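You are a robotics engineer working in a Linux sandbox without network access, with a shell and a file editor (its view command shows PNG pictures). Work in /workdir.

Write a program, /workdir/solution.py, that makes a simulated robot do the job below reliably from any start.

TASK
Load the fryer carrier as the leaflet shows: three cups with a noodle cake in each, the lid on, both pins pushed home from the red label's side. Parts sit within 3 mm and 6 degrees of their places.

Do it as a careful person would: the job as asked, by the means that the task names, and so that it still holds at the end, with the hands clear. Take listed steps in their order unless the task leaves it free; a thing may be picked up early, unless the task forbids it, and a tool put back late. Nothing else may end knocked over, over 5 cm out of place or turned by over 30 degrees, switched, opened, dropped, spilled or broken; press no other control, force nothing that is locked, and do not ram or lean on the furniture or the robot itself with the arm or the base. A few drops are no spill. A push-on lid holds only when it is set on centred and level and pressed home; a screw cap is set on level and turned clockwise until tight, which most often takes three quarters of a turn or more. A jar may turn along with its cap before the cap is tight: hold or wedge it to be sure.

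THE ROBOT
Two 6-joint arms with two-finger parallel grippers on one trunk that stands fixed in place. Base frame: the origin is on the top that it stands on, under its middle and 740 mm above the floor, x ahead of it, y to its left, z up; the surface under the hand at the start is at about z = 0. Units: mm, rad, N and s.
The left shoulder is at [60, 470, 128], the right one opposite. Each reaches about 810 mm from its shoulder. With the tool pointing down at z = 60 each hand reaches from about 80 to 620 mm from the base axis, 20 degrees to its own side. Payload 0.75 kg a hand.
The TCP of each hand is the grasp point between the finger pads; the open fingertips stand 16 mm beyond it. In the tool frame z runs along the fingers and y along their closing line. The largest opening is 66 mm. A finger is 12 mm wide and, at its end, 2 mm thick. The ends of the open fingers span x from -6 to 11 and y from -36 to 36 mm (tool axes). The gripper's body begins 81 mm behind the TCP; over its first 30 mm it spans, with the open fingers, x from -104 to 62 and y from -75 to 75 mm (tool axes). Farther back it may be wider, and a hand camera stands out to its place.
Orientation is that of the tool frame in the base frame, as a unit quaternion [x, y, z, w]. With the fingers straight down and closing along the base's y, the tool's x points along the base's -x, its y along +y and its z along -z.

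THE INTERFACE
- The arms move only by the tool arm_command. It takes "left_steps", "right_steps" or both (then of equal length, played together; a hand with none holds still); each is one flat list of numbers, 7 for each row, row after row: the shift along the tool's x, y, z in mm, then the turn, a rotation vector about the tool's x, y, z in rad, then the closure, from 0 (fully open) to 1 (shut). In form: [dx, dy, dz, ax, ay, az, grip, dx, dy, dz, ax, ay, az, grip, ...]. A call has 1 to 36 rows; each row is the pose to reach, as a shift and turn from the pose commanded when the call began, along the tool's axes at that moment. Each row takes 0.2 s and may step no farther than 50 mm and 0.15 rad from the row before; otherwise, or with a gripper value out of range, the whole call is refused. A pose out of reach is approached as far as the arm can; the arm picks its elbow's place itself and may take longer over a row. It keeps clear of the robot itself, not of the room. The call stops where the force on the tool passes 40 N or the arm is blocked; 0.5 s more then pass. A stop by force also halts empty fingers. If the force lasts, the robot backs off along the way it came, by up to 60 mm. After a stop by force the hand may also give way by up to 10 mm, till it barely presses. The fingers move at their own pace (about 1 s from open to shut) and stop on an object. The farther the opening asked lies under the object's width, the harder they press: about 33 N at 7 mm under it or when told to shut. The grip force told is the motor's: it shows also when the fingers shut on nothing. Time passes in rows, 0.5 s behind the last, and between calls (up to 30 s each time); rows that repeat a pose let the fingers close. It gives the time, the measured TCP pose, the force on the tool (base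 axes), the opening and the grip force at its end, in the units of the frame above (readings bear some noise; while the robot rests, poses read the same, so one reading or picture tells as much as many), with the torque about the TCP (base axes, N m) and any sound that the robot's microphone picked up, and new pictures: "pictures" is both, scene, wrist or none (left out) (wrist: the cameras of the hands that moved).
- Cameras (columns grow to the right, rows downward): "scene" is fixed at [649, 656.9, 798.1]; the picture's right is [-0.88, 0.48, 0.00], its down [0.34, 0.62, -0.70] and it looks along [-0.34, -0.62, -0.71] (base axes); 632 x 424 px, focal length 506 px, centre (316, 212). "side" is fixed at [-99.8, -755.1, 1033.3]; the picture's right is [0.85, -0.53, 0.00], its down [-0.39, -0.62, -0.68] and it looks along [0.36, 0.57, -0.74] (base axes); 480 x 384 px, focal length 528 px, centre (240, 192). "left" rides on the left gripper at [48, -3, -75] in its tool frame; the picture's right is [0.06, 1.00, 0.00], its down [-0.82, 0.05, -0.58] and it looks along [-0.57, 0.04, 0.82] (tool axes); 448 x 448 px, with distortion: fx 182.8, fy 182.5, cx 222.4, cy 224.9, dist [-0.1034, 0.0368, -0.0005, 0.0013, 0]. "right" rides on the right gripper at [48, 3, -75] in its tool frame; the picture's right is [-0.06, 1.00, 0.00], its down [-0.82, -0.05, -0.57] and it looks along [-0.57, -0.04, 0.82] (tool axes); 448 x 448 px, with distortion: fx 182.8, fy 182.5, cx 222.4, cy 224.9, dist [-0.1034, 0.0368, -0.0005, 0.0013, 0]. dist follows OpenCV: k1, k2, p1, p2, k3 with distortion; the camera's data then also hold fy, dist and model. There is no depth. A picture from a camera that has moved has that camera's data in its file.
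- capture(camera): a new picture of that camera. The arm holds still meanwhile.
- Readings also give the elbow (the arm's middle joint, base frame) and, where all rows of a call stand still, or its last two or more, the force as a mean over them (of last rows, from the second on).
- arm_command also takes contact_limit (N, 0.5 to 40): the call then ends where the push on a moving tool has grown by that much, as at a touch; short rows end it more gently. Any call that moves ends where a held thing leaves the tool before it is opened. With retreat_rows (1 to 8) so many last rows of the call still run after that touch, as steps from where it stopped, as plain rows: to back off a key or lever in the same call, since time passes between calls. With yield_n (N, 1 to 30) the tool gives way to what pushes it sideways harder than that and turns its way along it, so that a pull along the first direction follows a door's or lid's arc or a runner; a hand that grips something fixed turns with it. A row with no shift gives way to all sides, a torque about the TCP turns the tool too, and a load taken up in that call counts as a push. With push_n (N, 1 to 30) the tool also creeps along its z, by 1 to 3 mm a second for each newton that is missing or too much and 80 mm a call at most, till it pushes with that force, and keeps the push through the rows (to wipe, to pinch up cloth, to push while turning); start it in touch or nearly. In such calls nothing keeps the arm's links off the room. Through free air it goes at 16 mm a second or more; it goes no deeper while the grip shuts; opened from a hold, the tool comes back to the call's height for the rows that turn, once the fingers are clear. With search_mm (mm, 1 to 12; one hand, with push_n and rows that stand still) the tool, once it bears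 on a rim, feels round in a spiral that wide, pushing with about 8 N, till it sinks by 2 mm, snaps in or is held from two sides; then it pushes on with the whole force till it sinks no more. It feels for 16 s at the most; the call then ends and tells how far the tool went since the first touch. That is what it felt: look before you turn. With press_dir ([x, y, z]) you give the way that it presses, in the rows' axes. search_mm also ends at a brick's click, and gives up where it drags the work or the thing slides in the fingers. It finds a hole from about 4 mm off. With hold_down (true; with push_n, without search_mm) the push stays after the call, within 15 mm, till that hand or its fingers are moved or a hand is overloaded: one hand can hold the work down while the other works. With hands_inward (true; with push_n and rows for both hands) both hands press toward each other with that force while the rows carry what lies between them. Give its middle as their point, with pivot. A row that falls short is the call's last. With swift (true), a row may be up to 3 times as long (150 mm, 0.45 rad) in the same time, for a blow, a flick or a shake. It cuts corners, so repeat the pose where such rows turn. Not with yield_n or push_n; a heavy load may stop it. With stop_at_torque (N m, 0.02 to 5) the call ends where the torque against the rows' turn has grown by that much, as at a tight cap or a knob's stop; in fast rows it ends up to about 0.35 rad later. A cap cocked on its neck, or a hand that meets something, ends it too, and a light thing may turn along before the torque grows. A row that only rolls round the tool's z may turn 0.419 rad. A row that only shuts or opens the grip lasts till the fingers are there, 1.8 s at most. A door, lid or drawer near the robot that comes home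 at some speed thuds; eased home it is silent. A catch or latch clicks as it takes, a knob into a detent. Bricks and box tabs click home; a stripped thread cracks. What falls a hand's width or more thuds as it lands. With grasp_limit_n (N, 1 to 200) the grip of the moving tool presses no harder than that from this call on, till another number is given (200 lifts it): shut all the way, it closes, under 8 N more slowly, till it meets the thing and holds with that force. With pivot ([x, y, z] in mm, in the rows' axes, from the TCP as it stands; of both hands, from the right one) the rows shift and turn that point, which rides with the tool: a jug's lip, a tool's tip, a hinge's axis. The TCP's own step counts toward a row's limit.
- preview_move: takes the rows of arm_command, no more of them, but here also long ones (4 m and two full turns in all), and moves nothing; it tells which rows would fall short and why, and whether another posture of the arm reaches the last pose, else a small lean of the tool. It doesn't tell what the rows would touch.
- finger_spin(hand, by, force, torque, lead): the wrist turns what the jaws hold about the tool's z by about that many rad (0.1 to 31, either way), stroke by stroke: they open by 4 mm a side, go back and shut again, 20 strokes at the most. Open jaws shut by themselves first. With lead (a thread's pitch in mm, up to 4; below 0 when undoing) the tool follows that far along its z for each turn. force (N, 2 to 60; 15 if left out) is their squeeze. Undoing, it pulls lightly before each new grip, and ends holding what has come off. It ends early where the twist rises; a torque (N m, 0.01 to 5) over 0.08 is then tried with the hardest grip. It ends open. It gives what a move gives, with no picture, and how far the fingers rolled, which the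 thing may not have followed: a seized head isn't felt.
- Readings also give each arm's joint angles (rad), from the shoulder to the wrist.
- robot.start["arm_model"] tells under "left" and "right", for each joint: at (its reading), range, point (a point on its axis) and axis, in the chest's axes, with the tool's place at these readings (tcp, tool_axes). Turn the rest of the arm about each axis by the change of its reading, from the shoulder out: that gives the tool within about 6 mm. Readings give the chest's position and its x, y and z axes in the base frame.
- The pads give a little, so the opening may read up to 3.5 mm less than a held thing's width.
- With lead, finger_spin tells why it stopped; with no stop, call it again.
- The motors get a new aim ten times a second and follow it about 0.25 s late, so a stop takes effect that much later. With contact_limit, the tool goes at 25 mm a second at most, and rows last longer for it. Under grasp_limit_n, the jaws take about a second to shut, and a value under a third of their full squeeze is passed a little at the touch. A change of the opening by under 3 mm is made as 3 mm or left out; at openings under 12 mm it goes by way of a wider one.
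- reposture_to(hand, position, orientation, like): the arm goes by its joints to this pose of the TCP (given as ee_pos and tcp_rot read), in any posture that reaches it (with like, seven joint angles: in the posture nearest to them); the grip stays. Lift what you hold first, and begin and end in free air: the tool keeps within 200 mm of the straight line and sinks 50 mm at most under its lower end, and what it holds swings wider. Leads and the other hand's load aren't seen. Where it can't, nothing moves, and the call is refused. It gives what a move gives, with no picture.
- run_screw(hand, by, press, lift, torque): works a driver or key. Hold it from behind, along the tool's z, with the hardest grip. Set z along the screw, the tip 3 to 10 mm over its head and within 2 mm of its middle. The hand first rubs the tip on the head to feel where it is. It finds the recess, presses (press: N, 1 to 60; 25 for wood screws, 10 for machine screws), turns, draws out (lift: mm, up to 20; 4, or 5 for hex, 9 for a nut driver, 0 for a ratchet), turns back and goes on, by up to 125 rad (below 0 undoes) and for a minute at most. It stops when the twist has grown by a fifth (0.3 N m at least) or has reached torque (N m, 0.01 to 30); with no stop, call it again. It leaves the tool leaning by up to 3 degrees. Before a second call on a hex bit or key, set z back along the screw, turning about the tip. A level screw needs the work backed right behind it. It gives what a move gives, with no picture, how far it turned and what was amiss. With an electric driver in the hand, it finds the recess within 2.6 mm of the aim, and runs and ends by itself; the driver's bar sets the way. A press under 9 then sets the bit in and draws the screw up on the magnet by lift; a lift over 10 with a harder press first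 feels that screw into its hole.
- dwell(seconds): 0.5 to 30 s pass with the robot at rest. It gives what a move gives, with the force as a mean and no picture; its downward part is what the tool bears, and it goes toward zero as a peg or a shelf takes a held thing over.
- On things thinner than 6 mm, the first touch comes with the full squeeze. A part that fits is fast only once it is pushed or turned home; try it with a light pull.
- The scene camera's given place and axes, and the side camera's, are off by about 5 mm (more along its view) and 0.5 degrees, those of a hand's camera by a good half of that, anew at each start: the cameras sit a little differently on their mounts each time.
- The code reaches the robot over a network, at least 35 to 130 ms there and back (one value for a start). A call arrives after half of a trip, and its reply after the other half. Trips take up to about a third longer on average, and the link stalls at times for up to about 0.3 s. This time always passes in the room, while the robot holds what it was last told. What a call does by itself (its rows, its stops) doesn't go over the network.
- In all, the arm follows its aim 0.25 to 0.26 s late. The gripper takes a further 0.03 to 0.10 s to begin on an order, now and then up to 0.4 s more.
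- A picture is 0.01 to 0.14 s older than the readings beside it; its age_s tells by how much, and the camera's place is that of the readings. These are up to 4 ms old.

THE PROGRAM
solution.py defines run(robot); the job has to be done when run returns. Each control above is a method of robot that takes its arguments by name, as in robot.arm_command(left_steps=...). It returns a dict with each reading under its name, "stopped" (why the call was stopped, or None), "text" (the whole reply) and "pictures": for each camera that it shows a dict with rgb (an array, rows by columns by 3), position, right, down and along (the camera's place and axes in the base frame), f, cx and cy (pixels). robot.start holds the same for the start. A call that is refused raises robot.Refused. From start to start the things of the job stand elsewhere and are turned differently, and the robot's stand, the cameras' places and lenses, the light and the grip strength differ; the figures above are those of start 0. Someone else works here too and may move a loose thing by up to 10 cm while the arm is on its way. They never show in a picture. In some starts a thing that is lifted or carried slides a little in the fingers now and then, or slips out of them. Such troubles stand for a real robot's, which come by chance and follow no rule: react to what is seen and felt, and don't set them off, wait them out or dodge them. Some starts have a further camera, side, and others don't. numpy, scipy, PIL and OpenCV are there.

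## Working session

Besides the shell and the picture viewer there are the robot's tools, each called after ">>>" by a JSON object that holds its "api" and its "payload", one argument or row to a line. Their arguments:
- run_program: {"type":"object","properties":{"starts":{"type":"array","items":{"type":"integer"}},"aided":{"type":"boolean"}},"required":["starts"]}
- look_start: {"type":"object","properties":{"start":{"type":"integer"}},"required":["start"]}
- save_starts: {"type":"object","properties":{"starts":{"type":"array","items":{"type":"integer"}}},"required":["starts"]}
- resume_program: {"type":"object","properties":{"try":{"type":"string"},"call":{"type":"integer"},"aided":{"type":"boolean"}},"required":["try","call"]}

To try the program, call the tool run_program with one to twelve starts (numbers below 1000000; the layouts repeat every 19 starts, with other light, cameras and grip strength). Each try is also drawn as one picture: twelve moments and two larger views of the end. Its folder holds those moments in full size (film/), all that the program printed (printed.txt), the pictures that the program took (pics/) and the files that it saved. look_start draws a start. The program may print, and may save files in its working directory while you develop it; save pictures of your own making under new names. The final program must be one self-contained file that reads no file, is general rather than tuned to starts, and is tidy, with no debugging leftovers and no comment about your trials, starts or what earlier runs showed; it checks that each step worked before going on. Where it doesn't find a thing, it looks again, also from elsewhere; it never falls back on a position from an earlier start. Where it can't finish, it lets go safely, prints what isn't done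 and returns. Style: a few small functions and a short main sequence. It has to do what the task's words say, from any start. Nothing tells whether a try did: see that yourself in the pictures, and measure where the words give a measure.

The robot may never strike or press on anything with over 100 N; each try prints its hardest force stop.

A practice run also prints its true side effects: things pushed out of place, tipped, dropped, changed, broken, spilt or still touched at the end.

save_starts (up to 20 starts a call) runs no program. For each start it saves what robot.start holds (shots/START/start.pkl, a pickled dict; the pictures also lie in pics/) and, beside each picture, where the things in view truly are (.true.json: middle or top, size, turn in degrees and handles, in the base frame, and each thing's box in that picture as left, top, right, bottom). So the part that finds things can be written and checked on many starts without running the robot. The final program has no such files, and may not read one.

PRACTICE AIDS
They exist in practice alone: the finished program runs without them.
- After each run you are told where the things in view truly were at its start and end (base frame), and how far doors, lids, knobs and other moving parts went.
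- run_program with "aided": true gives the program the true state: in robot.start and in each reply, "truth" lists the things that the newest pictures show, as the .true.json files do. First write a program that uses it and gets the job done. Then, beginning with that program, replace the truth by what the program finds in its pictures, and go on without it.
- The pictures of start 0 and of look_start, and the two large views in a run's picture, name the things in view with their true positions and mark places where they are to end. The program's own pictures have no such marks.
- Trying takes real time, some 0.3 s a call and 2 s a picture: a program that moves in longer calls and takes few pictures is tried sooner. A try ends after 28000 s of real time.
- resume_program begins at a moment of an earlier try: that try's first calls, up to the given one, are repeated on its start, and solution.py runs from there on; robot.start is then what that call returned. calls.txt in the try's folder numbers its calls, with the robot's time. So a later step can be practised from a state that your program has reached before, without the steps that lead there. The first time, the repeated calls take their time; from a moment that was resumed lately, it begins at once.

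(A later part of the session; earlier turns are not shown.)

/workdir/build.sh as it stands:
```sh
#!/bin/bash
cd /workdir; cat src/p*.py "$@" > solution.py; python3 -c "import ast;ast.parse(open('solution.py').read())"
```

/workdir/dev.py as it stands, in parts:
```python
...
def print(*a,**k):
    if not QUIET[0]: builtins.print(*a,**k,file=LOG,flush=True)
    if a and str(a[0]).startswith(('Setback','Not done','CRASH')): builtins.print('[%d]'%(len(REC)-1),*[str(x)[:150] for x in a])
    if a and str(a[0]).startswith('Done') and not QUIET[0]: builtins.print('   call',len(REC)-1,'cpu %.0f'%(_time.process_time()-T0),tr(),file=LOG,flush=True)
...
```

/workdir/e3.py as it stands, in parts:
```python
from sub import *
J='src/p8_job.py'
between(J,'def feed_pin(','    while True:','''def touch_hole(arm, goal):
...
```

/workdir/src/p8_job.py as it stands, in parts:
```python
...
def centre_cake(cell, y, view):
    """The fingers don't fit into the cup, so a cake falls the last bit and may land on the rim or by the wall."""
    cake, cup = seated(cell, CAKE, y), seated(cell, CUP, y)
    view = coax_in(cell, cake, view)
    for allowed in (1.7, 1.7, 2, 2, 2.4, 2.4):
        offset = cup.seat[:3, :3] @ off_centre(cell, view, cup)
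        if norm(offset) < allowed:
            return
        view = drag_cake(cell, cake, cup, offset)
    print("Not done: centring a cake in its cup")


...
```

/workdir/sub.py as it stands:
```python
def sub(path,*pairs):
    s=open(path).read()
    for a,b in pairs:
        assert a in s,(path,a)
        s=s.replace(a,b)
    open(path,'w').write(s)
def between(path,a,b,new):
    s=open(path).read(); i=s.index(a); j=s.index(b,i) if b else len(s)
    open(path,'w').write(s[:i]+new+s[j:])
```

>>> {"api": "run_program", "payload": {
  "starts": [200,201,202,203,204,205,206,207,208,211]
}}

```text
start 200: the program ran to its end; ended at 726 s after 385 calls; force stops 0; side effects: none; picture: runs/062_start200/film.png
truly, at the start (base frame, mm): fryer carrier middle [350.0, 48.0, 43.0], turned -88.0 degrees; perforated steel cup middle [425.0, 314.0, 23.0], turned -74.0 degrees; small noodle cake middle [246.0, -173.0, 22.0], turned -97.0 degrees; perforated steel cup middle [539.0, 282.0, 23.0], turned 0.0 degrees; small noodle cake middle [302.0, -255.0, 22.0], turned -57.0 degrees; perforated steel cup middle [331.0, 247.0, 23.0], turned -12.0 degrees; small noodle cake middle [375.0, -188.0, 22.0], turned -17.0 degrees; carrier lid middle [242.0, 452.0, 16.0], turned 47.0 degrees; brass locking pin middle [195.0, 228.0, 9.0], turned 100.0 degrees; brass locking pin middle [171.0, 85.0, 9.0], turned 137.0 degrees; white cake dish middle [306.0, -217.0, 8.0], turned -97.0 degrees; leaflet middle [599.0, -235.0, 133.0], turned -86.0 degrees
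truly, at the end (base frame, mm): fryer carrier middle [345.0, 48.0, 43.0], turned -87.0 degrees; perforated steel cup middle [270.0, 45.0, 31.0], turned -117.0 degrees; small noodle cake middle [276.0, -23.0, 30.0], turned -51.0 degrees; perforated steel cup middle [274.0, -23.0, 31.0], turned -44.0 degrees; small noodle cake middle [267.0, 111.0, 30.0], turned 66.0 degrees; perforated steel cup middle [267.0, 113.0, 31.0], turned -10.0 degrees; small noodle cake middle [271.0, 44.0, 30.0], turned -11.0 degrees; carrier lid middle [271.0, 44.0, 70.0], turned 93.0 degrees; brass locking pin middle [263.0, 157.0, 67.0], turned -88.0 degrees; brass locking pin middle [273.0, -67.0, 67.0], turned -87.0 degrees; white cake dish middle [306.0, -217.0, 8.0], turned -97.0 degrees; leaflet middle [599.0, -235.0, 133.0], turned -86.0 degrees
Done: finding the parts
Done: cup 1
Done: cup 2
Done: cup 3
Done: cake 1
Done: cake 2
Done: cake 3
Done: lid
Done: pin 1
Done: pin 2

start 201: the program ran to its end; ended at 873 s after 489 calls; force stops 0; side effects: none; picture: runs/062_start201/film.png
truly, at the start (base frame, mm): fryer carrier middle [357.0, 69.0, 43.0], turned -99.0 degrees; perforated steel cup middle [168.0, 162.0, 23.0], turned -121.0 degrees; small noodle cake middle [241.0, -219.0, 22.0], turned -93.0 degrees; perforated steel cup middle [165.0, 331.0, 23.0], turned 6.0 degrees; small noodle cake middle [302.0, -297.0, 22.0], turned -53.0 degrees; perforated steel cup middle [267.0, 291.0, 23.0], turned -75.0 degrees; small noodle cake middle [371.0, -226.0, 22.0], turned -13.0 degrees; carrier lid middle [501.0, 278.0, 16.0], turned -3.0 degrees; brass locking pin middle [41.0, 182.0, 9.0], turned -148.0 degrees; brass locking pin middle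 [163.0, 19.0, 9.0], turned -37.0 degrees; white cake dish middle [304.0, -259.0, 8.0], turned -93.0 degrees; leaflet middle [621.0, -194.0, 133.0], turned -91.0 degrees
truly, at the end (base frame, mm): fryer carrier middle [351.0, 71.0, 43.0], turned -98.0 degrees; perforated steel cup middle [268.0, 15.0, 31.0], turned 170.0 degrees; small noodle cake middle [277.0, 82.0, 30.0], turned -8.0 degrees; perforated steel cup middle [286.0, 149.0, 31.0], turned -153.0 degrees; small noodle cake middle [287.0, 150.0, 30.0], turned 74.0 degrees; perforated steel cup middle [277.0, 82.0, 31.0], turned -143.0 degrees; small noodle cake middle [268.0, 16.0, 30.0], turned 20.0 degrees; carrier lid middle [278.0, 81.0, 70.0], turned -98.0 degrees; brass locking pin middle [291.0, 193.0, 67.0], turned -99.0 degrees; brass locking pin middle [258.0, -29.0, 67.0], turned -98.0 degrees; white cake dish middle [304.0, -259.0, 8.0], turned -93.0 degrees; leaflet middle [621.0, -194.0, 133.0], turned -91.0 degrees
Done: finding the parts
Done: cup 1
Done: cup 2
Done: cup 3
Done: cake 1
Setback: the cake is not where it was
Done: cake 2
Done: cake 3
Done: lid
Done: pin 1
Done: pin 2

start 202: the program ran to its end; ended at 766 s after 413 calls; force stops 0; side effects: none; picture: runs/062_start202/film.png
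truly, at the start (base frame, mm): fryer carrier middle [359.0, 68.0, 43.0], turned -86.0 degrees; perforated steel cup middle [109.0, 152.0, 23.0], turned 174.0 degrees; small noodle cake middle [224.0, -212.0, 22.0], turned -97.0 degrees; perforated steel cup middle [228.0, 372.0, 23.0], turned -13.0 degrees; small noodle cake middle [278.0, -295.0, 22.0], turned -57.0 degrees; perforated steel cup middle [230.0, 267.0, 23.0], turned -157.0 degrees; small noodle cake middle [353.0, -229.0, 22.0], turned -17.0 degrees; carrier lid middle [569.0, 297.0, 16.0], turned 3.0 degrees; brass locking pin middle [151.0, 244.0, 9.0], turned -164.0 degrees; brass locking pin middle [112.0, 36.0, 9.0], turned 80.0 degrees; white cake dish middle [283.0, -257.0, 8.0], turned -97.0 degrees; leaflet middle [616.0, -128.0, 133.0], turned -89.0 degrees
truly, at the end (base frame, mm): fryer carrier middle [353.0, 68.0, 43.0], turned -86.0 degrees; perforated steel cup middle [273.0, 131.0, 31.0], turned -93.0 degrees; small noodle cake middle [285.0, -5.0, 30.0], turned -95.0 degrees; perforated steel cup middle [284.0, -5.0, 31.0], turned -10.0 degrees; small noodle cake middle [274.0, 130.0, 30.0], turned -122.0 degrees; perforated steel cup middle [279.0, 62.0, 31.0], turned 148.0 degrees; small noodle cake middle [278.0, 62.0, 30.0], turned -10.0 degrees; carrier lid middle [279.0, 63.0, 70.0], turned -85.0 degrees; brass locking pin middle [267.0, 174.0, 67.0], turned -86.0 degrees; brass locking pin middle [284.0, -50.0, 67.0], turned -85.0 degrees; white cake dish middle [283.0, -257.0, 8.0], turned -97.0 degrees
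Done: finding the parts
Setback: the cup is not where it was
Done: cup 1
Done: cup 2
Done: cup 3
Done: cake 1
Done: cake 2
Done: cake 3
Done: lid
Done: pin 1
Done: pin 2

start 203: the program ran to its end; ended at 907 s after 505 calls; force stops 0; side effects: none; picture: runs/062_start203/film.png
truly, at the start (base frame, mm): fryer carrier middle [430.0, 100.0, 43.0], turned -89.0 degrees; perforated steel cup middle [243.0, 159.0, 23.0], turned -25.0 degrees; small noodle cake middle [322.0, -184.0, 22.0], turned -77.0 degrees; perforated steel cup middle [635.0, 452.0, 23.0], turned 46.0 degrees; small noodle cake middle [402.0, -242.0, 22.0], turned -37.0 degrees; perforated steel cup middle [526.0, 293.0, 23.0], turned 15.0 degrees; small noodle cake middle [448.0, -154.0, 22.0], turned 3.0 degrees; carrier lid middle [226.0, 360.0, 16.0], turned -84.0 degrees; brass locking pin middle [433.0, 304.0, 9.0], turned 119.0 degrees; brass locking pin middle [199.0, -76.0, 9.0], turned 177.0 degrees; white cake dish middle [393.0, -205.0, 8.0], turned -77.0 degrees; leaflet middle [684.0, -127.0, 133.0], turned -90.0 degrees
truly, at the end (base frame, mm): fryer carrier middle [425.0, 100.0, 43.0], turned -89.0 degrees; perforated steel cup middle [351.0, 99.0, 31.0], turned -8.0 degrees; small noodle cake middle [349.0, 167.0, 30.0], turned -52.0 degrees; perforated steel cup middle [349.0, 166.0, 31.0], turned -72.0 degrees; small noodle cake middle [351.0, 100.0, 30.0], turned -99.0 degrees; perforated steel cup middle [351.0, 30.0, 31.0], turned 13.0 degrees; small noodle cake middle [351.0, 32.0, 30.0], turned 8.0 degrees; carrier lid middle [350.0, 98.0, 70.0], turned 91.0 degrees; brass locking pin middle [345.0, 211.0, 67.0], turned -90.0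 degrees; brass locking pin middle [349.0, -13.0, 67.0], turned -88.0 degrees; white cake dish middle [393.0, -205.0, 8.0], turned -77.0 degrees
Done: finding the parts
Setback: the cup is not where it was
Done: cup 1
Done: cup 2
Done: cup 3
Done: cake 1
Done: cake 2
Done: cake 3
Done: lid
Done: pin 1
Done: pin 2

start 204: the program ran to its end; ended at 985 s after 522 calls; force stops 0; side effects: none; picture: runs/062_start204/film.png
truly, at the start (base frame, mm): fryer carrier middle [387.0, 71.0, 43.0], turned -91.0 degrees; perforated steel cup middle [216.0, 402.0, 23.0], turned 43.0 degrees; small noodle cake middle [133.0, -184.0, 22.0], turned -84.0 degrees; perforated steel cup middle [71.0, 321.0, 23.0], turned -40.0 degrees; small noodle cake middle [205.0, -253.0, 22.0], turned -44.0 degrees; perforated steel cup middle [312.0, 319.0, 23.0], turned -16.0 degrees; small noodle cake middle [262.0, -172.0, 22.0], turned -4.0 degrees; carrier lid middle [535.0, 392.0, 16.0], turned 68.0 degrees; brass locking pin middle [134.0, -4.0, 9.0], turned 72.0 degrees; brass locking pin middle [402.0, -126.0, 9.0], turned -118.0 degrees; white cake dish middle [201.0, -215.0, 8.0], turned -84.0 degrees; leaflet middle [631.0, -169.0, 133.0], turned -91.0 degrees
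truly, at the end (base frame, mm): fryer carrier middle [383.0, 71.0, 43.0], turned -91.0 degrees; perforated steel cup middle [307.0, 72.0, 31.0], turned 52.0 degrees; small noodle cake middle [311.0, 140.0, 30.0], turned -93.0 degrees; perforated steel cup middle [309.0, 141.0, 31.0], turned -15.0 degrees; small noodle cake middle [307.0, 3.0, 30.0], turned -76.0 degrees; perforated steel cup middle [307.0, 3.0, 31.0], turned -53.0 degrees; small noodle cake middle [307.0, 70.0, 30.0], turned 41.0 degrees; carrier lid middle [308.0, 72.0, 70.0], turned -91.0 degrees; brass locking pin middle [307.0, 184.0, 67.0], turned -91.0 degrees; brass locking pin middle [303.0, -40.0, 67.0], turned -91.0 degrees; white cake dish middle [201.0, -215.0, 8.0], turned -84.0 degrees
Done: finding the parts
Done: cup 1
Done: cup 2
Done: cup 3
Setback: the cake is not where it was
Setback: the right arm stopped in row 1 (right hand): the held thing left the tool; the commanded pose is now the measured one
Done: cake 1
Done: cake 2
Setback: the left arm stopped in row 1 (left hand): the held thing left the tool; the commanded pose is now the measured one
Done: cake 3
Done: lid
Done: pin 1
Done: pin 2

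start 205: the program ran to its end; ended at 1198 s after 656 calls; force stops 0; side effects: none; picture: runs/062_start205/film.png
truly, at the start (base frame, mm): fryer carrier middle [377.0, 37.0, 43.0], turned -90.0 degrees; perforated steel cup middle [147.0, 135.0, 23.0], turned 95.0 degrees; small noodle cake middle [268.0, -209.0, 22.0], turned -98.0 degrees; perforated steel cup middle [24.0, 245.0, 23.0], turned -75.0 degrees; small noodle cake middle [321.0, -293.0, 22.0], turned -58.0 degrees; perforated steel cup middle [174.0, 379.0, 23.0], turned -67.0 degrees; small noodle cake middle [397.0, -228.0, 22.0], turned -18.0 degrees; carrier lid middle [464.0, 368.0, 16.0], turned -120.0 degrees; brass locking pin middle [166.0, 266.0, 9.0], turned 53.0 degrees; brass locking pin middle [107.0, 10.0, 9.0], turned -43.0 degrees; white cake dish middle [327.0, -255.0, 8.0], turned -98.0 degrees; leaflet middle [633.0, -196.0, 133.0], turned -91.0 degrees
truly, at the end (base frame, mm): fryer carrier middle [371.0, 131.0, 43.0], turned -90.0 degrees; perforated steel cup middle [297.0, 131.0, 31.0], turned 17.0 degrees; small noodle cake middle [296.0, 199.0, 30.0], turned -123.0 degrees; perforated steel cup middle [296.0, 64.0, 31.0], turned -102.0 degrees; small noodle cake middle [296.0, 131.0, 30.0], turned -89.0 degrees; perforated steel cup middle [297.0, 200.0, 31.0], turned 114.0 degrees; small noodle cake middle [295.0, 64.0, 30.0], turned 2.0 degrees; carrier lid middle [297.0, 131.0, 70.0], turned 89.0 degrees; brass locking pin middle [293.0, 19.0, 67.0], turned -90.0 degrees; brass locking pin middle [294.0, 244.0, 67.0], turned -90.0 degrees; white cake dish middle [327.0, -255.0, 8.0], turned -98.0 degrees; leaflet middle [633.0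, -196.0, 133.0], turned -91.0 degrees
Setback: the carrier is not seen well
Done: finding the parts
Done: cup 1
Done: cup 2
Done: cup 3
Done: cake 1
Done: cake 2
Done: cake 3
Done: lid
Done: pin 1
Done: pin 2

start 206: the program ran to its end; ended at 955 s after 516 calls; force stops 0; side effects: none; picture: runs/062_start206/film.png
truly, at the start (base frame, mm): fryer carrier middle [212.0, 117.0, 43.0], turned -101.0 degrees; perforated steel cup middle [-81.0, 129.0, 23.0], turned -133.0 degrees; small noodle cake middle [129.0, -180.0, 22.0], turned -70.0 degrees; perforated steel cup middle [-63.0, 343.0, 23.0], turned 130.0 degrees; small noodle cake middle [216.0, -228.0, 22.0], turned -30.0 degrees; perforated steel cup middle [178.0, 336.0, 23.0], turned -87.0 degrees; small noodle cake middle [251.0, -135.0, 22.0], turned 10.0 degrees; carrier lid middle [341.0, 452.0, 16.0], turned -118.0 degrees; brass locking pin middle [84.0, 308.0, 9.0], turned -50.0 degrees; brass locking pin middle [29.0, 184.0, 9.0], turned 163.0 degrees; leaflet middle [475.0, -94.0, 133.0], turned -88.0 degrees; white cake dish middle [203.0, -192.0, 8.0], turned -70.0 degrees
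truly, at the end (base frame, mm): fryer carrier middle [234.0, 115.0, 43.0], turned -101.0 degrees; perforated steel cup middle [149.0, 62.0, 31.0], turned -64.0 degrees; small noodle cake middle [161.0, 128.0, 30.0], turned -23.0 degrees; perforated steel cup middle [173.0, 196.0, 31.0], turned -178.0 degrees; small noodle cake middle [172.0, 195.0, 30.0], turned 4.0 degrees; perforated steel cup middle [161.0, 129.0, 31.0], turned -51.0 degrees; small noodle cake middle [149.0, 61.0, 30.0], turned 28.0 degrees; carrier lid middle [162.0, 128.0, 70.0], turned -101.0 degrees; brass locking pin middle [179.0, 240.0, 67.0], turned -101.0 degrees; brass locking pin middle [137.0, 20.0, 67.0], turned -101.0 degrees; white cake dish middle [203.0, -192.0, 8.0], turned -70.0 degrees; leaflet middle [475.0, -94.0, 133.0], turned -88.0 degrees
Done: finding the parts
Done: cup 1
Done: cup 2
Done: cup 3
Done: cake 1
Done: cake 2
Done: cake 3
Setback: the left arm stopped in row 7 (left hand): the held thing left the tool; the commanded pose is now the measured one
Done: lid
Done: pin 1
Done: pin 2

start 207: the program ran to its end; ended at 799 s after 444 calls; force stops 0; side effects: none; picture: runs/062_start207/film.png
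truly, at the start (base frame, mm): fryer carrier middle [409.0, 119.0, 43.0], turned -86.0 degrees; perforated steel cup middle [89.0, 179.0, 23.0], turned -64.0 degrees; small noodle cake middle [303.0, -140.0, 22.0], turned -103.0 degrees; perforated steel cup middle [217.0, 170.0, 23.0], turned -40.0 degrees; small noodle cake middle [349.0, -228.0, 22.0], turned -63.0 degrees; perforated steel cup middle [175.0, 365.0, 23.0], turned -36.0 degrees; small noodle cake middle [429.0, -169.0, 22.0], turned -23.0 degrees; carrier lid middle [419.0, 438.0, 16.0], turned 79.0 degrees; brass locking pin middle [218.0, 270.0, 9.0], turned -20.0 degrees; brass locking pin middle [131.0, 286.0, 9.0], turned -102.0 degrees; white cake dish middle [358.0, -191.0, 8.0], turned -103.0 degrees; leaflet middle [673.0, -129.0, 133.0], turned -89.0 degrees
truly, at the end (base frame, mm): fryer carrier middle [403.0, 119.0, 43.0], turned -86.0 degrees; perforated steel cup middle [334.0, 45.0, 31.0], turned -30.0 degrees; small noodle cake middle [328.0, 115.0, 30.0], turned 31.0 degrees; perforated steel cup middle [329.0, 114.0, 31.0], turned -30.0 degrees; small noodle cake middle [322.0, 179.0, 30.0], turned -16.0 degrees; perforated steel cup middle [323.0, 180.0, 31.0], turned -74.0 degrees; small noodle cake middle [333.0, 45.0, 30.0], turned 28.0 degrees; carrier lid middle [329.0, 112.0, 70.0], turned 94.0 degrees; brass locking pin middle [334.0, 1.0, 67.0], turned -86.0 degrees; brass locking pin middle [317.0, 225.0, 67.0], turned -87.0 degrees; white cake dish middle [358.0, -191.0, 8.0], turned -103.0 degrees
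Done: finding the parts
Done: cup 1
Done: cup 2
Done: cup 3
Done: cake 1
Done: cake 2
Setback: the left arm stopped in row 1 (left hand): the held thing left the tool; the commanded pose is now the measured one
Done: cake 3
Done: lid
Done: pin 1
Done: pin 2

start 208: the program ran to its end; ended at 814 s after 466 calls; force stops 0; side effects: none; picture: runs/062_start208/film.png
truly, at the start (base frame, mm): fryer carrier middle [435.0, 32.0, 43.0], turned -89.0 degrees; perforated steel cup middle [438.0, 353.0, 23.0], turned -130.0 degrees; small noodle cake middle [141.0, -204.0, 22.0], turned -84.0 degrees; perforated steel cup middle [306.0, 371.0, 23.0], turned 105.0 degrees; small noodle cake middle [213.0, -272.0, 22.0], turned -44.0 degrees; perforated steel cup middle [157.0, 345.0, 23.0], turned 29.0 degrees; small noodle cake middle [270.0, -191.0, 22.0], turned -4.0 degrees; carrier lid middle [385.0, 255.0, 16.0], turned 176.0 degrees; brass locking pin middle [227.0, 142.0, 9.0], turned 149.0 degrees; brass locking pin middle [501.0, -226.0, 9.0], turned -120.0 degrees; white cake dish middle [209.0, -234.0, 8.0], turned -84.0 degrees; leaflet middle [675.0, -246.0, 133.0], turned -90.0 degrees
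truly, at the end (base frame, mm): fryer carrier middle [430.0, 31.0, 43.0], turned -90.0 degrees; perforated steel cup middle [356.0, -37.0, 31.0], turned 173.0 degrees; small noodle cake middle [356.0, 29.0, 30.0], turned -87.0 degrees; perforated steel cup middle [355.0, 31.0, 31.0], turned 78.0 degrees; small noodle cake middle [353.0, 98.0, 30.0], turned 66.0 degrees; perforated steel cup middle [354.0, 98.0, 31.0], turned -139.0 degrees; small noodle cake middle [357.0, -38.0, 30.0], turned 17.0 degrees; carrier lid middle [355.0, 30.0, 70.0], turned 90.0 degrees; brass locking pin middle [352.0, 143.0, 67.0], turned -90.0 degrees; brass locking pin middle [353.0, -82.0, 67.0], turned -89.0 degrees; white cake dish middle [209.0, -234.0, 8.0], turned -84.0 degrees
Done: finding the parts
Setback: the cup is not where it was
Done: cup 1
Done: cup 2
Done: cup 3
Done: cake 1
Setback: the right arm stopped in row 1 (right hand): the held thing left the tool; the commanded pose is now the measured one
Done: cake 2
Done: cake 3
Done: lid
Done: pin 1
Done: pin 2

start 211: the program ran to its end; ended at 1112 s after 576 calls; force stops 0; side effects: none; picture: runs/062_start211/film.png
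truly, at the start (base frame, mm): fryer carrier middle [285.0, 138.0, 43.0], turned 95.0 degrees; perforated steel cup middle [50.0, 333.0, 23.0], turned -113.0 degrees; small noodle cake middle [130.0, -205.0, 22.0], turned -84.0 degrees; perforated steel cup middle [229.0, 444.0, 23.0], turned 106.0 degrees; small noodle cake middle [202.0, -273.0, 22.0], turned -44.0 degrees; perforated steel cup middle [322.0, 449.0, 23.0], turned 180.0 degrees; small noodle cake middle [260.0, -192.0, 22.0], turned -4.0 degrees; carrier lid middle [512.0, 251.0, 16.0], turned -69.0 degrees; brass locking pin middle [472.0, -3.0, 9.0], turned 4.0 degrees; brass locking pin middle [236.0, -47.0, 9.0], turned -55.0 degrees; leaflet middle [625.0, -125.0, 133.0], turned -89.0 degrees; white cake dish middle [199.0, -236.0, 8.0], turned -84.0 degrees
truly, at the end (base frame, mm): fryer carrier middle [274.0, 120.0, 43.0], turned 93.0 degrees; perforated steel cup middle [353.0, 57.0, 31.0], turned 86.0 degrees; small noodle cake middle [345.0, 192.0, 30.0], turned -3.0 degrees; perforated steel cup middle [349.0, 124.0, 31.0], turned 1.0 degrees; small noodle cake middle [353.0, 56.0, 30.0], turned -103.0 degrees; perforated steel cup middle [345.0, 193.0, 31.0], turned 122.0 degrees; small noodle cake middle [349.0, 125.0, 30.0], turned -40.0 degrees; carrier lid middle [348.0, 123.0, 70.0], turned -87.0 degrees; brass locking pin middle [358.0, 13.0, 67.0], turned 94.0 degrees; brass locking pin middle [345.0, 236.0, 67.0], turned 93.0 degrees; white cake dish middle [199.0, -236.0, 8.0], turned -84.0 degrees
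Done: finding the parts
Done: cup 1
Done: cup 2
Done: cup 3
Setback: the cake is not where it was
Done: cake 1
Done: cake 2
Done: cake 3
Done: lid
Done: pin 1
Done: pin 2
```

```bash
cd /workdir && ls runs/062_start200 runs/062_start200/film; cat > ms.py <<'E'
import numpy as np,sys
D={}
exec(open(sys.argv[1]).read())
for s,(c,cups,cakes,lid,pins) in D.items():
    P=np.array(cups+[lid[:2]]); a=np.radians(c[2]+90); R=np.array([[np.cos(a),np.sin(a)],[-np.sin(a),np.cos(a)]])
    loc=lambda p:R@(np.array(p[:2])-c[:2])+(74.5,0)
    off=lambda p:min(np.hypot(*(loc(p)-(0,y))) for y in(-68,0,68))
    print(s,'cups %.1f'%max(map(off,cups)),'cakes(well) %.1f'%max(map(off,cakes)),'cakes(cup) %.1f'%max(min(np.hypot(*np.subtract(k,u)) for u in cups) for k in cakes),'lid %.1f %d'%(off(lid),(lid[2]-c[2]+90)%180-90),'pins',[tuple(np.round(loc(p),1).tolist()) for p in pins])
E
cat > d062.txt <<'E'
D[200]=((345,48,-87),[(270,45),(274,-23),(267,113)],[(276,-23),(267,111),(271,44)],(271,44,93),[(263,157),(273,-67)])
D[201]=((351,71,-98),[(268,15),(286,149),(277,82)],[(277,82),(287,150),(268,16)],(278,81,-98),[(291,193),(258,-29)])
D[202]=((353,68,-86),[(273,131),(284,-5),(279,62)],[(285,-5),(274,130),(278,62)],(279,63,-85),[(267,174),(284,-50)])
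D[203]=((425,100,-89),[(351,99),(349,166),(351,30)],[(349,167),(351,100),(351,32)],(350,98,91),[(345,211),(349,-13)])
D[204]=((383,71,-91),[(307,72),(309,141),(307,3)],[(311,140),(307,3),(307,70)],(308,72,-91),[(307,184),(303,-40)])
D[205]=((371,131,-90),[(297,131),(296,64),(297,200)],[(296,199),(296,131),(295,64)],(297,131,89),[(293,19),(294,244)])
D[206]=((234,115,-101),[(149,62),(173,196),(161,129)],[(161,128),(172,195),(149,61)],(162,128,-101),[(179,240),(137,20)])
D[207]=((403,119,-86),[(334,45),(329,114),(323,180)],[(328,115),(322,179),(333,45)],(329,112,94),[(334,1),(317,225)])
D[208]=((430,31,-90),[(356,-37),(355,31),(354,98)],[(356,29),(353,98),(357,-38)],(355,30,90),[(352,143),(353,-82)])
D[211]=((274,120,93),[(353,57),(349,124),(345,193)],[(345,192),(353,56),(349,125)],(348,123,-87),[(358,13),(345,236)])
E
python3 ms.py d062.txt
```

```text
runs/062_start200:
calls.txt
film
film.png
pics
printed.txt
solution.py

runs/062_start200/film:
00_0s.png
01_27s.png
02_51s.png
03_92s.png
04_129s.png
05_187s.png
06_233s.png
07_292s.png
08_367s.png
09_479s.png
10_593s.png
11_726s.png
200 cups 1.1 cakes(well) 2.0 cakes(cup) 2.0 lid 0.4 0 pins [(-1.7, 113.1), (-3.4, -111.1)]
201 cups 1.0 cakes(well) 2.0 cakes(cup) 1.4 lid 0.9 0 pins [(-1.9, 112.5), (-3.7, -112.0)]
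202 cups 1.0 cakes(well) 1.6 cakes(cup) 1.4 lid 0.4 1 pins [(-3.9, 111.7), (-2.6, -112.9)]
203 cups 1.0 cakes(well) 1.5 cakes(cup) 2.0 lid 0.9 0 pins [(-3.6, 112.4), (-3.5, -111.7)]
204 cups 1.5 cakes(well) 2.8 cakes(cup) 2.2 lid 0.6 0 pins [(-3.5, 111.7), (-3.6, -112.4)]
205 cups 1.1 cakes(well) 1.8 cakes(cup) 1.4 lid 0.5 -1 pins [(-3.5, -112.0), (-2.5, 113.0)]
206 cups 1.2 cakes(well) 2.1 cakes(cup) 1.4 lid 1.7 0 pins [(-3.3, 112.2), (-2.6, -111.8)]
207 cups 1.9 cakes(well) 3.3 cakes(cup) 1.4 lid 1.8 0 pins [(-2.6, -112.9), (-3.9, 111.7)]
208 cups 1.8 cakes(well) 2.7 cakes(cup) 2.2 lid 1.1 0 pins [(-3.5, 112.0), (-2.5, -113.0)]
211 cups 1.5 cakes(well) 1.3 cakes(cup) 1.0 lid 1.0 0 pins [(-3.8, 111.2), (-2.5, -112.1)]
```

View /workdir/runs/062_start206/film.png

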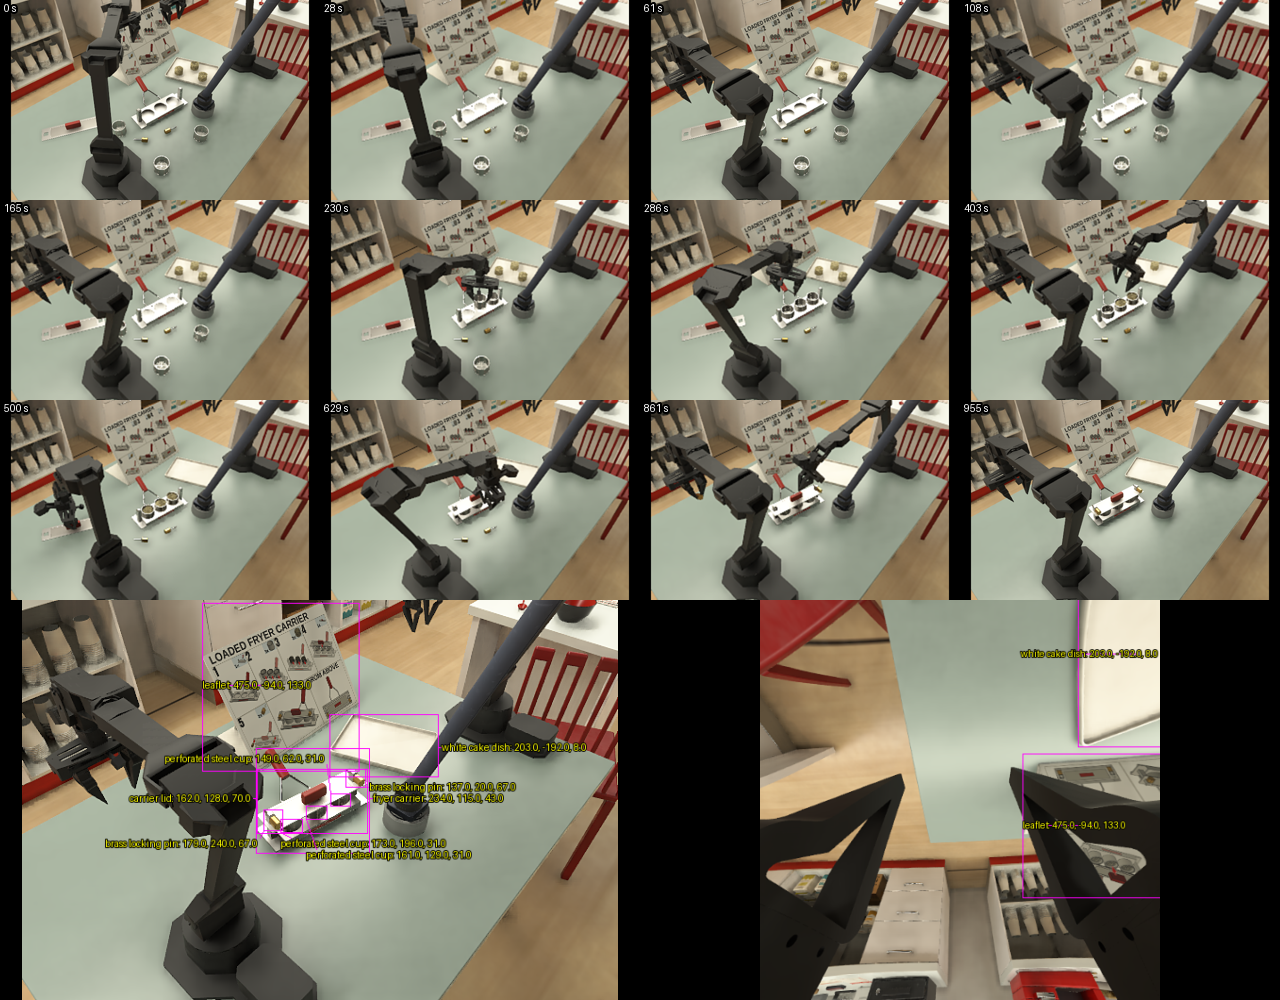

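```bash
cd /workdir && cat > oc.py <<'E'
import glob,re,numpy as np,sys
seqs=[];E=[]
for d in sorted(sum([glob.glob('runs/'+p) for p in sys.argv[1:]],[])):
    try: L=open(d+'/log.txt').read().split('\n')
    except: continue
    cur=[]
    for l in L:
        if l.startswith('  OFF'):
            v=[float(x) for x in re.findall(r'-?\d+\.\d*',l)]
            cur.append(v); E.append(np.subtract(v[1:3],v[3:5]))
        if l.startswith('Done: cake') and cur: seqs.append(np.array(cur)); cur=[]
E=np.array(E); E=E[np.linalg.norm(E,axis=1)<6]
print(len(seqs),'meas-truth mean',E.mean(0),'sd',E.std(0),'less rounding',np.sqrt(E.var(0)-1/6))
print('first',np.histogram([s[0,0] for s in seqs],[0,.6,1.05,1.2,1.45,1.7,2.1,2.6,4])[0])
print('after a drag',np.histogram([x for s in seqs for x in s[1:,0]],[0,.6,1.05,1.2,1.45,1.7,2.1,2.6,4])[0])
print('drags',np.bincount([len(s)-1 for s in seqs]))
F=np.array([s[-1] for s in seqs]); print('final truth',np.unique(np.round(np.hypot(F[:,3],F[:,4]),1),return_counts=True))
print('final truth sd less rounding',np.sqrt((F[np.hypot(F[:,3],F[:,4])<6,3:5]**2).mean()-1/6))
E
python3 oc.py '04[4-9]_*' '05*' '06*'
```

```text
156 meas-truth mean [ 0.04369748 -0.07647059] sd [0.56190532 0.63115286] less rounding [0.38609704 0.48133903]
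first [ 9 19 13  8 32 21 45  9]
after a drag [22 22 20  4  7  4  1  2]
drags [81 68  7]
final truth (array([0. , 1. , 1.4, 2. , 2.2, 2.8, 3.2]), array([28, 54, 32, 19, 18,  4,  1]))
final truth sd less rounding 0.937125993773051
```

```bash
cd /workdir && python3 - <<'E'
from sub import sub
sub('src/p8_job.py',('(1.7, 1.7, 2, 2, 2.4, 2.4)','(1.2, 1.45, 1.7, 2, 2.4, 2.4)'))
E
cp solution.py sol_062_clean.py; ./build.sh dev.py
```

```text
(no output)
```

>>> {"api": "run_program", "payload": {
  "starts": [209,210,212,213,214,215,216,217,218,225],
  "aided": true
}}

```text
start 209: the program ran to its end; ended at 875 s after 497 calls; force stops 0; side effects: none; picture: runs/063_start209/film.png
truly, at the start (base frame, mm): fryer carrier middle [364.0, 50.0, 43.0], turned -90.0 degrees; perforated steel cup middle [294.0, 276.0, 23.0], turned -109.0 degrees; small noodle cake middle [247.0, -193.0, 22.0], turned -97.0 degrees; perforated steel cup middle [254.0, 415.0, 23.0], turned -97.0 degrees; small noodle cake middle [302.0, -275.0, 22.0], turned -57.0 degrees; perforated steel cup middle [194.0, 26.0, 23.0], turned -5.0 degrees; small noodle cake middle [376.0, -208.0, 22.0], turned -17.0 degrees; carrier lid middle [541.0, 280.0, 16.0], turned 165.0 degrees; brass locking pin middle [188.0, 247.0, 9.0], turned -64.0 degrees; brass locking pin middle [169.0, 172.0, 9.0], turned 120.0 degrees; white cake dish middle [307.0, -237.0, 8.0], turned -97.0 degrees; leaflet middle [610.0, -162.0, 133.0], turned -87.0 degrees
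truly, at the end (base frame, mm): fryer carrier middle [361.0, 52.0, 43.0], turned -89.0 degrees; perforated steel cup middle [288.0, -18.0, 31.0], turned -136.0 degrees; small noodle cake middle [287.0, 116.0, 30.0], turned -161.0 degrees; perforated steel cup middle [286.0, 50.0, 31.0], turned -158.0 degrees; perforated steel cup middle [285.0, 118.0, 31.0], turned -32.0 degrees; carrier lid middle [287.0, 50.0, 70.0], turned 91.0 degrees; brass locking pin middle [281.0, 162.0, 67.0], turned -89.0 degrees; brass locking pin middle [285.0, -62.0, 67.0], turned -89.0 degrees; white cake dish middle [307.0, -237.0, 8.0], turned -97.0 degrees; leaflet middle [610.0, -162.0, 133.0], turned -87.0 degrees
[64] Setback: the cup is not where it was
[261] Setback: the right arm stopped in row 5 (right hand): the held thing left the tool; the commanded pose is now the measured one

start 210: the program ran to its end; ended at 904 s after 478 calls; force stops 0; side effects: none; picture: runs/063_start210/film.png
truly, at the start (base frame, mm): fryer carrier middle [401.0, 121.0, 43.0], turned -95.0 degrees; perforated steel cup middle [207.0, 345.0, 23.0], turned 79.0 degrees; small noodle cake middle [256.0, -163.0, 22.0], turned -76.0 degrees; perforated steel cup middle [216.0, 189.0, 23.0], turned 138.0 degrees; small noodle cake middle [337.0, -220.0, 22.0], turned -36.0 degrees; perforated steel cup middle [254.0, 454.0, 23.0], turned 18.0 degrees; small noodle cake middle [382.0, -132.0, 22.0], turned 4.0 degrees; carrier lid middle [522.0, 368.0, 16.0], turned -171.0 degrees; brass locking pin middle [78.0, 284.0, 9.0], turned 172.0 degrees; brass locking pin middle [78.0, 124.0, 9.0], turned 170.0 degrees; white cake dish middle [328.0, -183.0, 8.0], turned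 -76.0 degrees; leaflet middle [663.0, -164.0, 133.0], turned -86.0 degrees
truly, at the end (base frame, mm): fryer carrier middle [395.0, 123.0, 43.0], turned -95.0 degrees; perforated steel cup middle [315.0, 62.0, 31.0], turned 45.0 degrees; small noodle cake middle [327.0, 198.0, 30.0], turned 26.0 degrees; perforated steel cup middle [327.0, 197.0, 31.0], turned 58.0 degrees; small noodle cake middle [321.0, 128.0, 30.0], turned -100.0 degrees; perforated steel cup middle [321.0, 129.0, 31.0], turned -92.0 degrees; small noodle cake middle [315.0, 62.0, 30.0], turned -8.0 degrees; carrier lid middle [320.0, 129.0, 70.0], turned 85.0 degrees; brass locking pin middle [327.0, 242.0, 67.0], turned -95.0 degrees; brass locking pin middle [308.0, 18.0, 67.0], turned -95.0 degrees; white cake dish middle [328.0, -183.0, 8.0], turned -76.0 degrees
[222] Setback: the cake has slipped

start 212: the program ran to its end; ended at 884 s after 509 calls; force stops 0; side effects: none; picture: runs/063_start212/film.png
truly, at the start (base frame, mm): fryer carrier middle [429.0, 16.0, 43.0], turned -92.0 degrees; perforated steel cup middle [254.0, 18.0, 23.0], turned -108.0 degrees; small noodle cake middle [327.0, -252.0, 22.0], turned -105.0 degrees; perforated steel cup middle [400.0, 342.0, 23.0], turned 8.0 degrees; small noodle cake middle [371.0, -341.0, 22.0], turned -65.0 degrees; perforated steel cup middle [403.0, 257.0, 23.0], turned -117.0 degrees; small noodle cake middle [453.0, -285.0, 22.0], turned -25.0 degrees; carrier lid middle [583.0, 311.0, 16.0], turned 42.0 degrees; brass locking pin middle [145.0, 256.0, 9.0], turned 19.0 degrees; brass locking pin middle [244.0, -80.0, 9.0], turned -29.0 degrees; white cake dish middle [380.0, -304.0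, 8.0], turned -105.0 degrees; leaflet middle [684.0, -212.0, 133.0], turned -89.0 degrees
truly, at the end (base frame, mm): fryer carrier middle [425.0, 16.0, 43.0], turned -92.0 degrees; perforated steel cup middle [348.0, -48.0, 31.0], turned -81.0 degrees; small noodle cake middle [348.0, -48.0, 30.0], turned -41.0 degrees; perforated steel cup middle [351.0, 19.0, 31.0], turned 35.0 degrees; perforated steel cup middle [354.0, 87.0, 31.0], turned -150.0 degrees; small noodle cake middle [352.0, 18.0, 30.0], turned 57.0 degrees; carrier lid middle [351.0, 18.0, 70.0], turned -92.0 degrees; brass locking pin middle [352.0, 131.0, 67.0], turned -92.0 degrees; brass locking pin middle [343.0, -93.0, 67.0], turned -92.0 degrees; white cake dish middle [380.0, -304.0, 8.0], turned -105.0 degrees
[209] Setback: the right arm stopped in row 14 (right hand): the held thing left the tool; the commanded pose is now the measured one

start 213: the program ran to its end; ended at 1158 s after 685 calls; force stops 0; side effects: none; picture: runs/063_start213/film.png
truly, at the start (base frame, mm): fryer carrier middle [343.0, 47.0, 43.0], turned -90.0 degrees; perforated steel cup middle [158.0, 66.0, 23.0], turned 130.0 degrees; small noodle cake middle [226.0, -187.0, 22.0], turned -81.0 degrees; perforated steel cup middle [206.0, 366.0, 23.0], turned -19.0 degrees; small noodle cake middle [303.0, -251.0, 22.0], turned -41.0 degrees; perforated steel cup middle [88.0, 217.0, 23.0], turned -179.0 degrees; small noodle cake middle [355.0, -167.0, 22.0], turned -1.0 degrees; carrier lid middle [469.0, 435.0, 16.0], turned -35.0 degrees; brass locking pin middle [386.0, 241.0, 9.0], turned -89.0 degrees; brass locking pin middle [171.0, 254.0, 9.0], turned -170.0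 degrees; white cake dish middle [297.0, -214.0, 8.0], turned -81.0 degrees; leaflet middle [597.0, -241.0, 133.0], turned -83.0 degrees
truly, at the end (base frame, mm): fryer carrier middle [338.0, 46.0, 43.0], turned -91.0 degrees; perforated steel cup middle [264.0, 47.0, 31.0], turned 100.0 degrees; small noodle cake middle [261.0, -19.0, 30.0], turned -55.0 degrees; perforated steel cup middle [264.0, 116.0, 31.0], turned -82.0 degrees; small noodle cake middle [265.0, 48.0, 30.0], turned -34.0 degrees; perforated steel cup middle [262.0, -20.0, 31.0], turned -168.0 degrees; small noodle cake middle [264.0, 116.0, 30.0], turned 79.0 degrees; carrier lid middle [263.0, 46.0, 70.0], turned -91.0 degrees; brass locking pin middle [259.0, -65.0, 67.0], turned -91.0 degrees; brass locking pin middle [262.0, 159.0, 67.0], turned -91.0 degrees; white cake dish middle [297.0, -214.0, 8.0], turned -81.0 degrees; leaflet middle [597.0, -241.0, 133.0], turned -83.0 degrees
[225] Setback: the cake has slipped
[365] Setback: the cake has slipped

start 214: the program ran to its end; ended at 845 s after 480 calls; force stops 0; side effects: none; picture: runs/063_start214/film.png
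truly, at the start (base frame, mm): fryer carrier middle [428.0, 1.0, 43.0], turned -87.0 degrees; perforated steel cup middle [114.0, 87.0, 23.0], turned -75.0 degrees; small noodle cake middle [343.0, -266.0, 22.0], turned -90.0 degrees; perforated steel cup middle [206.0, 16.0, 23.0], turned -152.0 degrees; small noodle cake middle [407.0, -342.0, 22.0], turned -50.0 degrees; perforated steel cup middle [475.0, 232.0, 23.0], turned 89.0 degrees; small noodle cake middle [473.0, -267.0, 22.0], turned -10.0 degrees; carrier lid middle [589.0, 324.0, 16.0], turned -90.0 degrees; brass locking pin middle [230.0, 371.0, 9.0], turned -162.0 degrees; brass locking pin middle [288.0, 248.0, 9.0], turned -36.0 degrees; white cake dish middle [407.0, -304.0, 8.0], turned -90.0 degrees; leaflet middle [675.0, -181.0, 133.0], turned -89.0 degrees
truly, at the end (base frame, mm): fryer carrier middle [422.0, 1.0, 43.0], turned -87.0 degrees; perforated steel cup middle [345.0, 65.0, 31.0], turned -69.0 degrees; small noodle cake middle [347.0, -1.0, 30.0], turned -86.0 degrees; perforated steel cup middle [351.0, -71.0, 31.0], turned -28.0 degrees; small noodle cake middle [350.0, -70.0, 30.0], turned 13.0 degrees; perforated steel cup middle [347.0, -2.0, 31.0], turned 81.0 degrees; carrier lid middle [348.0, -3.0, 70.0], turned -88.0 degrees; brass locking pin middle [339.0, 110.0, 67.0], turned -88.0 degrees; brass locking pin middle [350.0, -114.0, 67.0], turned -87.0 degrees; white cake dish middle [407.0, -304.0, 8.0], turned -90.0 degrees
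[89] Setback: the cup doesn't go in
[165] Setback: the cake is not where it was

start 215: the program ran to its end; ended at 939 s after 522 calls; force stops 0; side effects: none; picture: runs/063_start215/film.png
truly, at the start (base frame, mm): fryer carrier middle [419.0, 110.0, 43.0], turned -1.0 degrees; perforated steel cup middle [164.0, 266.0, 23.0], turned 141.0 degrees; small noodle cake middle [204.0, -105.0, 22.0], turned -113.0 degrees; perforated steel cup middle [393.0, 329.0, 23.0], turned -6.0 degrees; small noodle cake middle [234.0, -200.0, 22.0], turned -73.0 degrees; perforated steel cup middle [342.0, 409.0, 23.0], turned -92.0 degrees; small noodle cake middle [324.0, -157.0, 22.0], turned -33.0 degrees; carrier lid middle [613.0, 391.0, 16.0], turned 162.0 degrees; brass locking pin middle [215.0, 120.0, 9.0], turned -72.0 degrees; brass locking pin middle [240.0, 35.0, 9.0], turned -95.0 degrees; white cake dish middle [249.0, -165.0, 8.0], turned -113.0 degrees; leaflet middle [670.0, -70.0, 133.0], turned -89.0 degrees
truly, at the end (base frame, mm): fryer carrier middle [402.0, 125.0, 43.0], turned -2.0 degrees; perforated steel cup middle [400.0, 50.0, 31.0], turned 153.0 degrees; small noodle cake middle [468.0, 46.0, 30.0], turned -82.0 degrees; perforated steel cup middle [333.0, 52.0, 31.0], turned -39.0 degrees; small noodle cake middle [333.0, 53.0, 30.0], turned -119.0 degrees; perforated steel cup middle [468.0, 48.0, 31.0], turned -79.0 degrees; small noodle cake middle [402.0, 50.0, 30.0], turned -96.0 degrees; carrier lid middle [399.0, 51.0, 70.0], turned 178.0 degrees; brass locking pin middle [287.0, 50.0, 67.0], turned -3.0 degrees; brass locking pin middle [511.0, 44.0, 67.0], turned -2.0 degrees; white cake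 dish middle [249.0, -165.0, 8.0], turned -113.0 degrees

start 216: the program ran to its end; ended at 987 s after 526 calls; force stops 0; side effects: none; picture: runs/063_start216/film.png
truly, at the start (base frame, mm): fryer carrier middle [398.0, 87.0, 43.0], turned -91.0 degrees; perforated steel cup middle [206.0, 337.0, 23.0], turned 31.0 degrees; small noodle cake middle [182.0, -169.0, 22.0], turned -76.0 degrees; perforated steel cup middle [168.0, 91.0, 23.0], turned -142.0 degrees; small noodle cake middle [263.0, -226.0, 22.0], turned -36.0 degrees; perforated steel cup middle [406.0, 289.0, 23.0], turned 12.0 degrees; small noodle cake middle [308.0, -138.0, 22.0], turned 4.0 degrees; carrier lid middle [633.0, 316.0, 16.0], turned 82.0 degrees; brass locking pin middle [236.0, 240.0, 9.0], turned -14.0 degrees; brass locking pin middle [130.0, 197.0, 9.0], turned -168.0 degrees; white cake dish middle [254.0, -189.0, 8.0], turned -76.0 degrees; leaflet middle [664.0, -102.0, 133.0], turned -95.0 degrees
truly, at the end (base frame, mm): fryer carrier middle [392.0, 87.0, 43.0], turned -91.0 degrees; perforated steel cup middle [316.0, 20.0, 31.0], turned 30.0 degrees; small noodle cake middle [316.0, 88.0, 30.0], turned 30.0 degrees; perforated steel cup middle [317.0, 89.0, 31.0], turned -99.0 degrees; small noodle cake middle [319.0, 156.0, 30.0], turned 123.0 degrees; perforated steel cup middle [319.0, 157.0, 31.0], turned -16.0 degrees; small noodle cake middle [316.0, 21.0, 30.0], turned 18.0 degrees; carrier lid middle [318.0, 88.0, 70.0], turned 89.0 degrees; brass locking pin middle [317.0, 201.0, 67.0], turned -91.0 degrees; brass locking pin middle [313.0, -23.0, 67.0], turned -91.0 degrees; white cake dish middle [254.0, -189.0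, 8.0], turned -76.0 degrees
[236] Setback: the cake is not where it was

start 217: the program ran to its end; ended at 955 s after 565 calls; force stops 0; side effects: none; picture: runs/063_start217/film.png
truly, at the start (base frame, mm): fryer carrier middle [424.0, 12.0, 43.0], turned -92.0 degrees; perforated steel cup middle [211.0, 58.0, 23.0], turned 174.0 degrees; small noodle cake middle [341.0, -218.0, 22.0], turned -100.0 degrees; perforated steel cup middle [184.0, 246.0, 23.0], turned 65.0 degrees; small noodle cake middle [393.0, -303.0, 22.0], turned -60.0 degrees; perforated steel cup middle [621.0, 316.0, 23.0], turned 117.0 degrees; small noodle cake middle [469.0, -239.0, 22.0], turned -20.0 degrees; carrier lid middle [277.0, 364.0, 16.0], turned -178.0 degrees; brass locking pin middle [173.0, -47.0, 9.0], turned 84.0 degrees; brass locking pin middle [262.0, -33.0, 9.0], turned 17.0 degrees; white cake dish middle [399.0, -265.0, 8.0], turned -100.0 degrees; leaflet middle [675.0, -262.0, 133.0], turned -93.0 degrees
truly, at the end (base frame, mm): fryer carrier middle [417.0, 12.0, 43.0], turned -92.0 degrees; perforated steel cup middle [340.0, -54.0, 31.0], turned 159.0 degrees; small noodle cake middle [340.0, -55.0, 30.0], turned -107.0 degrees; perforated steel cup middle [343.0, 14.0, 31.0], turned 76.0 degrees; small noodle cake middle [343.0, 81.0, 30.0], turned -119.0 degrees; perforated steel cup middle [344.0, 82.0, 31.0], turned 57.0 degrees; small noodle cake middle [343.0, 14.0, 30.0], turned -6.0 degrees; carrier lid middle [342.0, 14.0, 70.0], turned 88.0 degrees; brass locking pin middle [335.0, -97.0, 67.0], turned -92.0 degrees; brass locking pin middle [344.0, 127.0, 67.0], turned -92.0 degrees; white cake dish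 middle [399.0, -265.0, 8.0], turned -100.0 degrees; leaflet middle [675.0, -262.0, 133.0], turned -93.0 degrees
[331] Setback: the lid is not where it was

start 218: the program ran to its end; ended at 988 s after 543 calls; force stops 0; side effects: none; picture: runs/063_start218/film.png
truly, at the start (base frame, mm): fryer carrier middle [401.0, 123.0, 43.0], turned -84.0 degrees; perforated steel cup middle [225.0, 407.0, 23.0], turned 153.0 degrees; small noodle cake middle [185.0, -110.0, 22.0], turned -110.0 degrees; perforated steel cup middle [188.0, 296.0, 23.0], turned -91.0 degrees; small noodle cake middle [220.0, -203.0, 22.0], turned -70.0 degrees; perforated steel cup middle [361.0, 494.0, 23.0], turned 154.0 degrees; small noodle cake middle [307.0, -156.0, 22.0], turned -30.0 degrees; carrier lid middle [549.0, 435.0, 16.0], turned 14.0 degrees; brass locking pin middle [431.0, 308.0, 9.0], turned 72.0 degrees; brass locking pin middle [157.0, 205.0, 9.0], turned -57.0 degrees; white cake dish middle [233.0, -168.0, 8.0], turned -110.0 degrees; leaflet middle [664.0, -46.0, 133.0], turned -88.0 degrees
truly, at the end (base frame, mm): fryer carrier middle [395.0, 122.0, 43.0], turned -84.0 degrees; perforated steel cup middle [313.0, 182.0, 31.0], turned 92.0 degrees; small noodle cake middle [328.0, 47.0, 30.0], turned -90.0 degrees; perforated steel cup middle [321.0, 113.0, 31.0], turned -50.0 degrees; small noodle cake middle [313.0, 182.0, 30.0], turned -144.0 degrees; perforated steel cup middle [328.0, 46.0, 31.0], turned 99.0 degrees; small noodle cake middle [319.0, 114.0, 30.0], turned -96.0 degrees; carrier lid middle [321.0, 114.0, 70.0], turned -84.0 degrees; brass locking pin middle [306.0, 226.0, 67.0], turned -84.0 degrees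; brass locking pin middle [330.0, 3.0, 67.0], turned -84.0 degrees; white cake dish middle [233.0, -168.0, 8.0], turned -110.0 degrees
[287] Setback: the cake is not where it was

start 225: the program ran to its end; ended at 1125 s after 607 calls; force stops 0; side effects: none; picture: runs/063_start225/film.png
truly, at the start (base frame, mm): fryer carrier middle [212.0, 117.0, 43.0], turned -101.0 degrees; perforated steel cup middle [-81.0, 129.0, 23.0], turned -133.0 degrees; small noodle cake middle [129.0, -180.0, 22.0], turned -70.0 degrees; perforated steel cup middle [-63.0, 343.0, 23.0], turned 130.0 degrees; small noodle cake middle [216.0, -228.0, 22.0], turned -30.0 degrees; perforated steel cup middle [178.0, 336.0, 23.0], turned -87.0 degrees; small noodle cake middle [251.0, -135.0, 22.0], turned 10.0 degrees; carrier lid middle [341.0, 452.0, 16.0], turned -118.0 degrees; brass locking pin middle [84.0, 308.0, 9.0], turned -50.0 degrees; brass locking pin middle [29.0, 184.0, 9.0], turned 163.0 degrees; leaflet middle [475.0, -94.0, 133.0], turned -88.0 degrees; white cake dish middle [203.0, -192.0, 8.0], turned -70.0 degrees
truly, at the end (base frame, mm): fryer carrier middle [228.0, 95.0, 43.0], turned -100.0 degrees; perforated steel cup middle [143.0, 41.0, 31.0], turned -55.0 degrees; small noodle cake middle [153.0, 110.0, 30.0], turned 24.0 degrees; perforated steel cup middle [166.0, 175.0, 31.0], turned -165.0 degrees; small noodle cake middle [166.0, 175.0, 30.0], turned 65.0 degrees; perforated steel cup middle [154.0, 107.0, 31.0], turned -65.0 degrees; small noodle cake middle [143.0, 39.0, 30.0], turned 60.0 degrees; carrier lid middle [155.0, 107.0, 70.0], turned 81.0 degrees; brass locking pin middle [170.0, 219.0, 67.0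], turned -100.0 degrees; brass locking pin middle [133.0, -2.0, 67.0], turned -100.0 degrees; white cake dish middle [203.0, -192.0, 8.0], turned -70.0 degrees; leaflet middle [475.0, -94.0, 133.0], turned -88.0 degrees
[121] Setback: the cup is not where it was
[170] Setback: the cake has slipped
```

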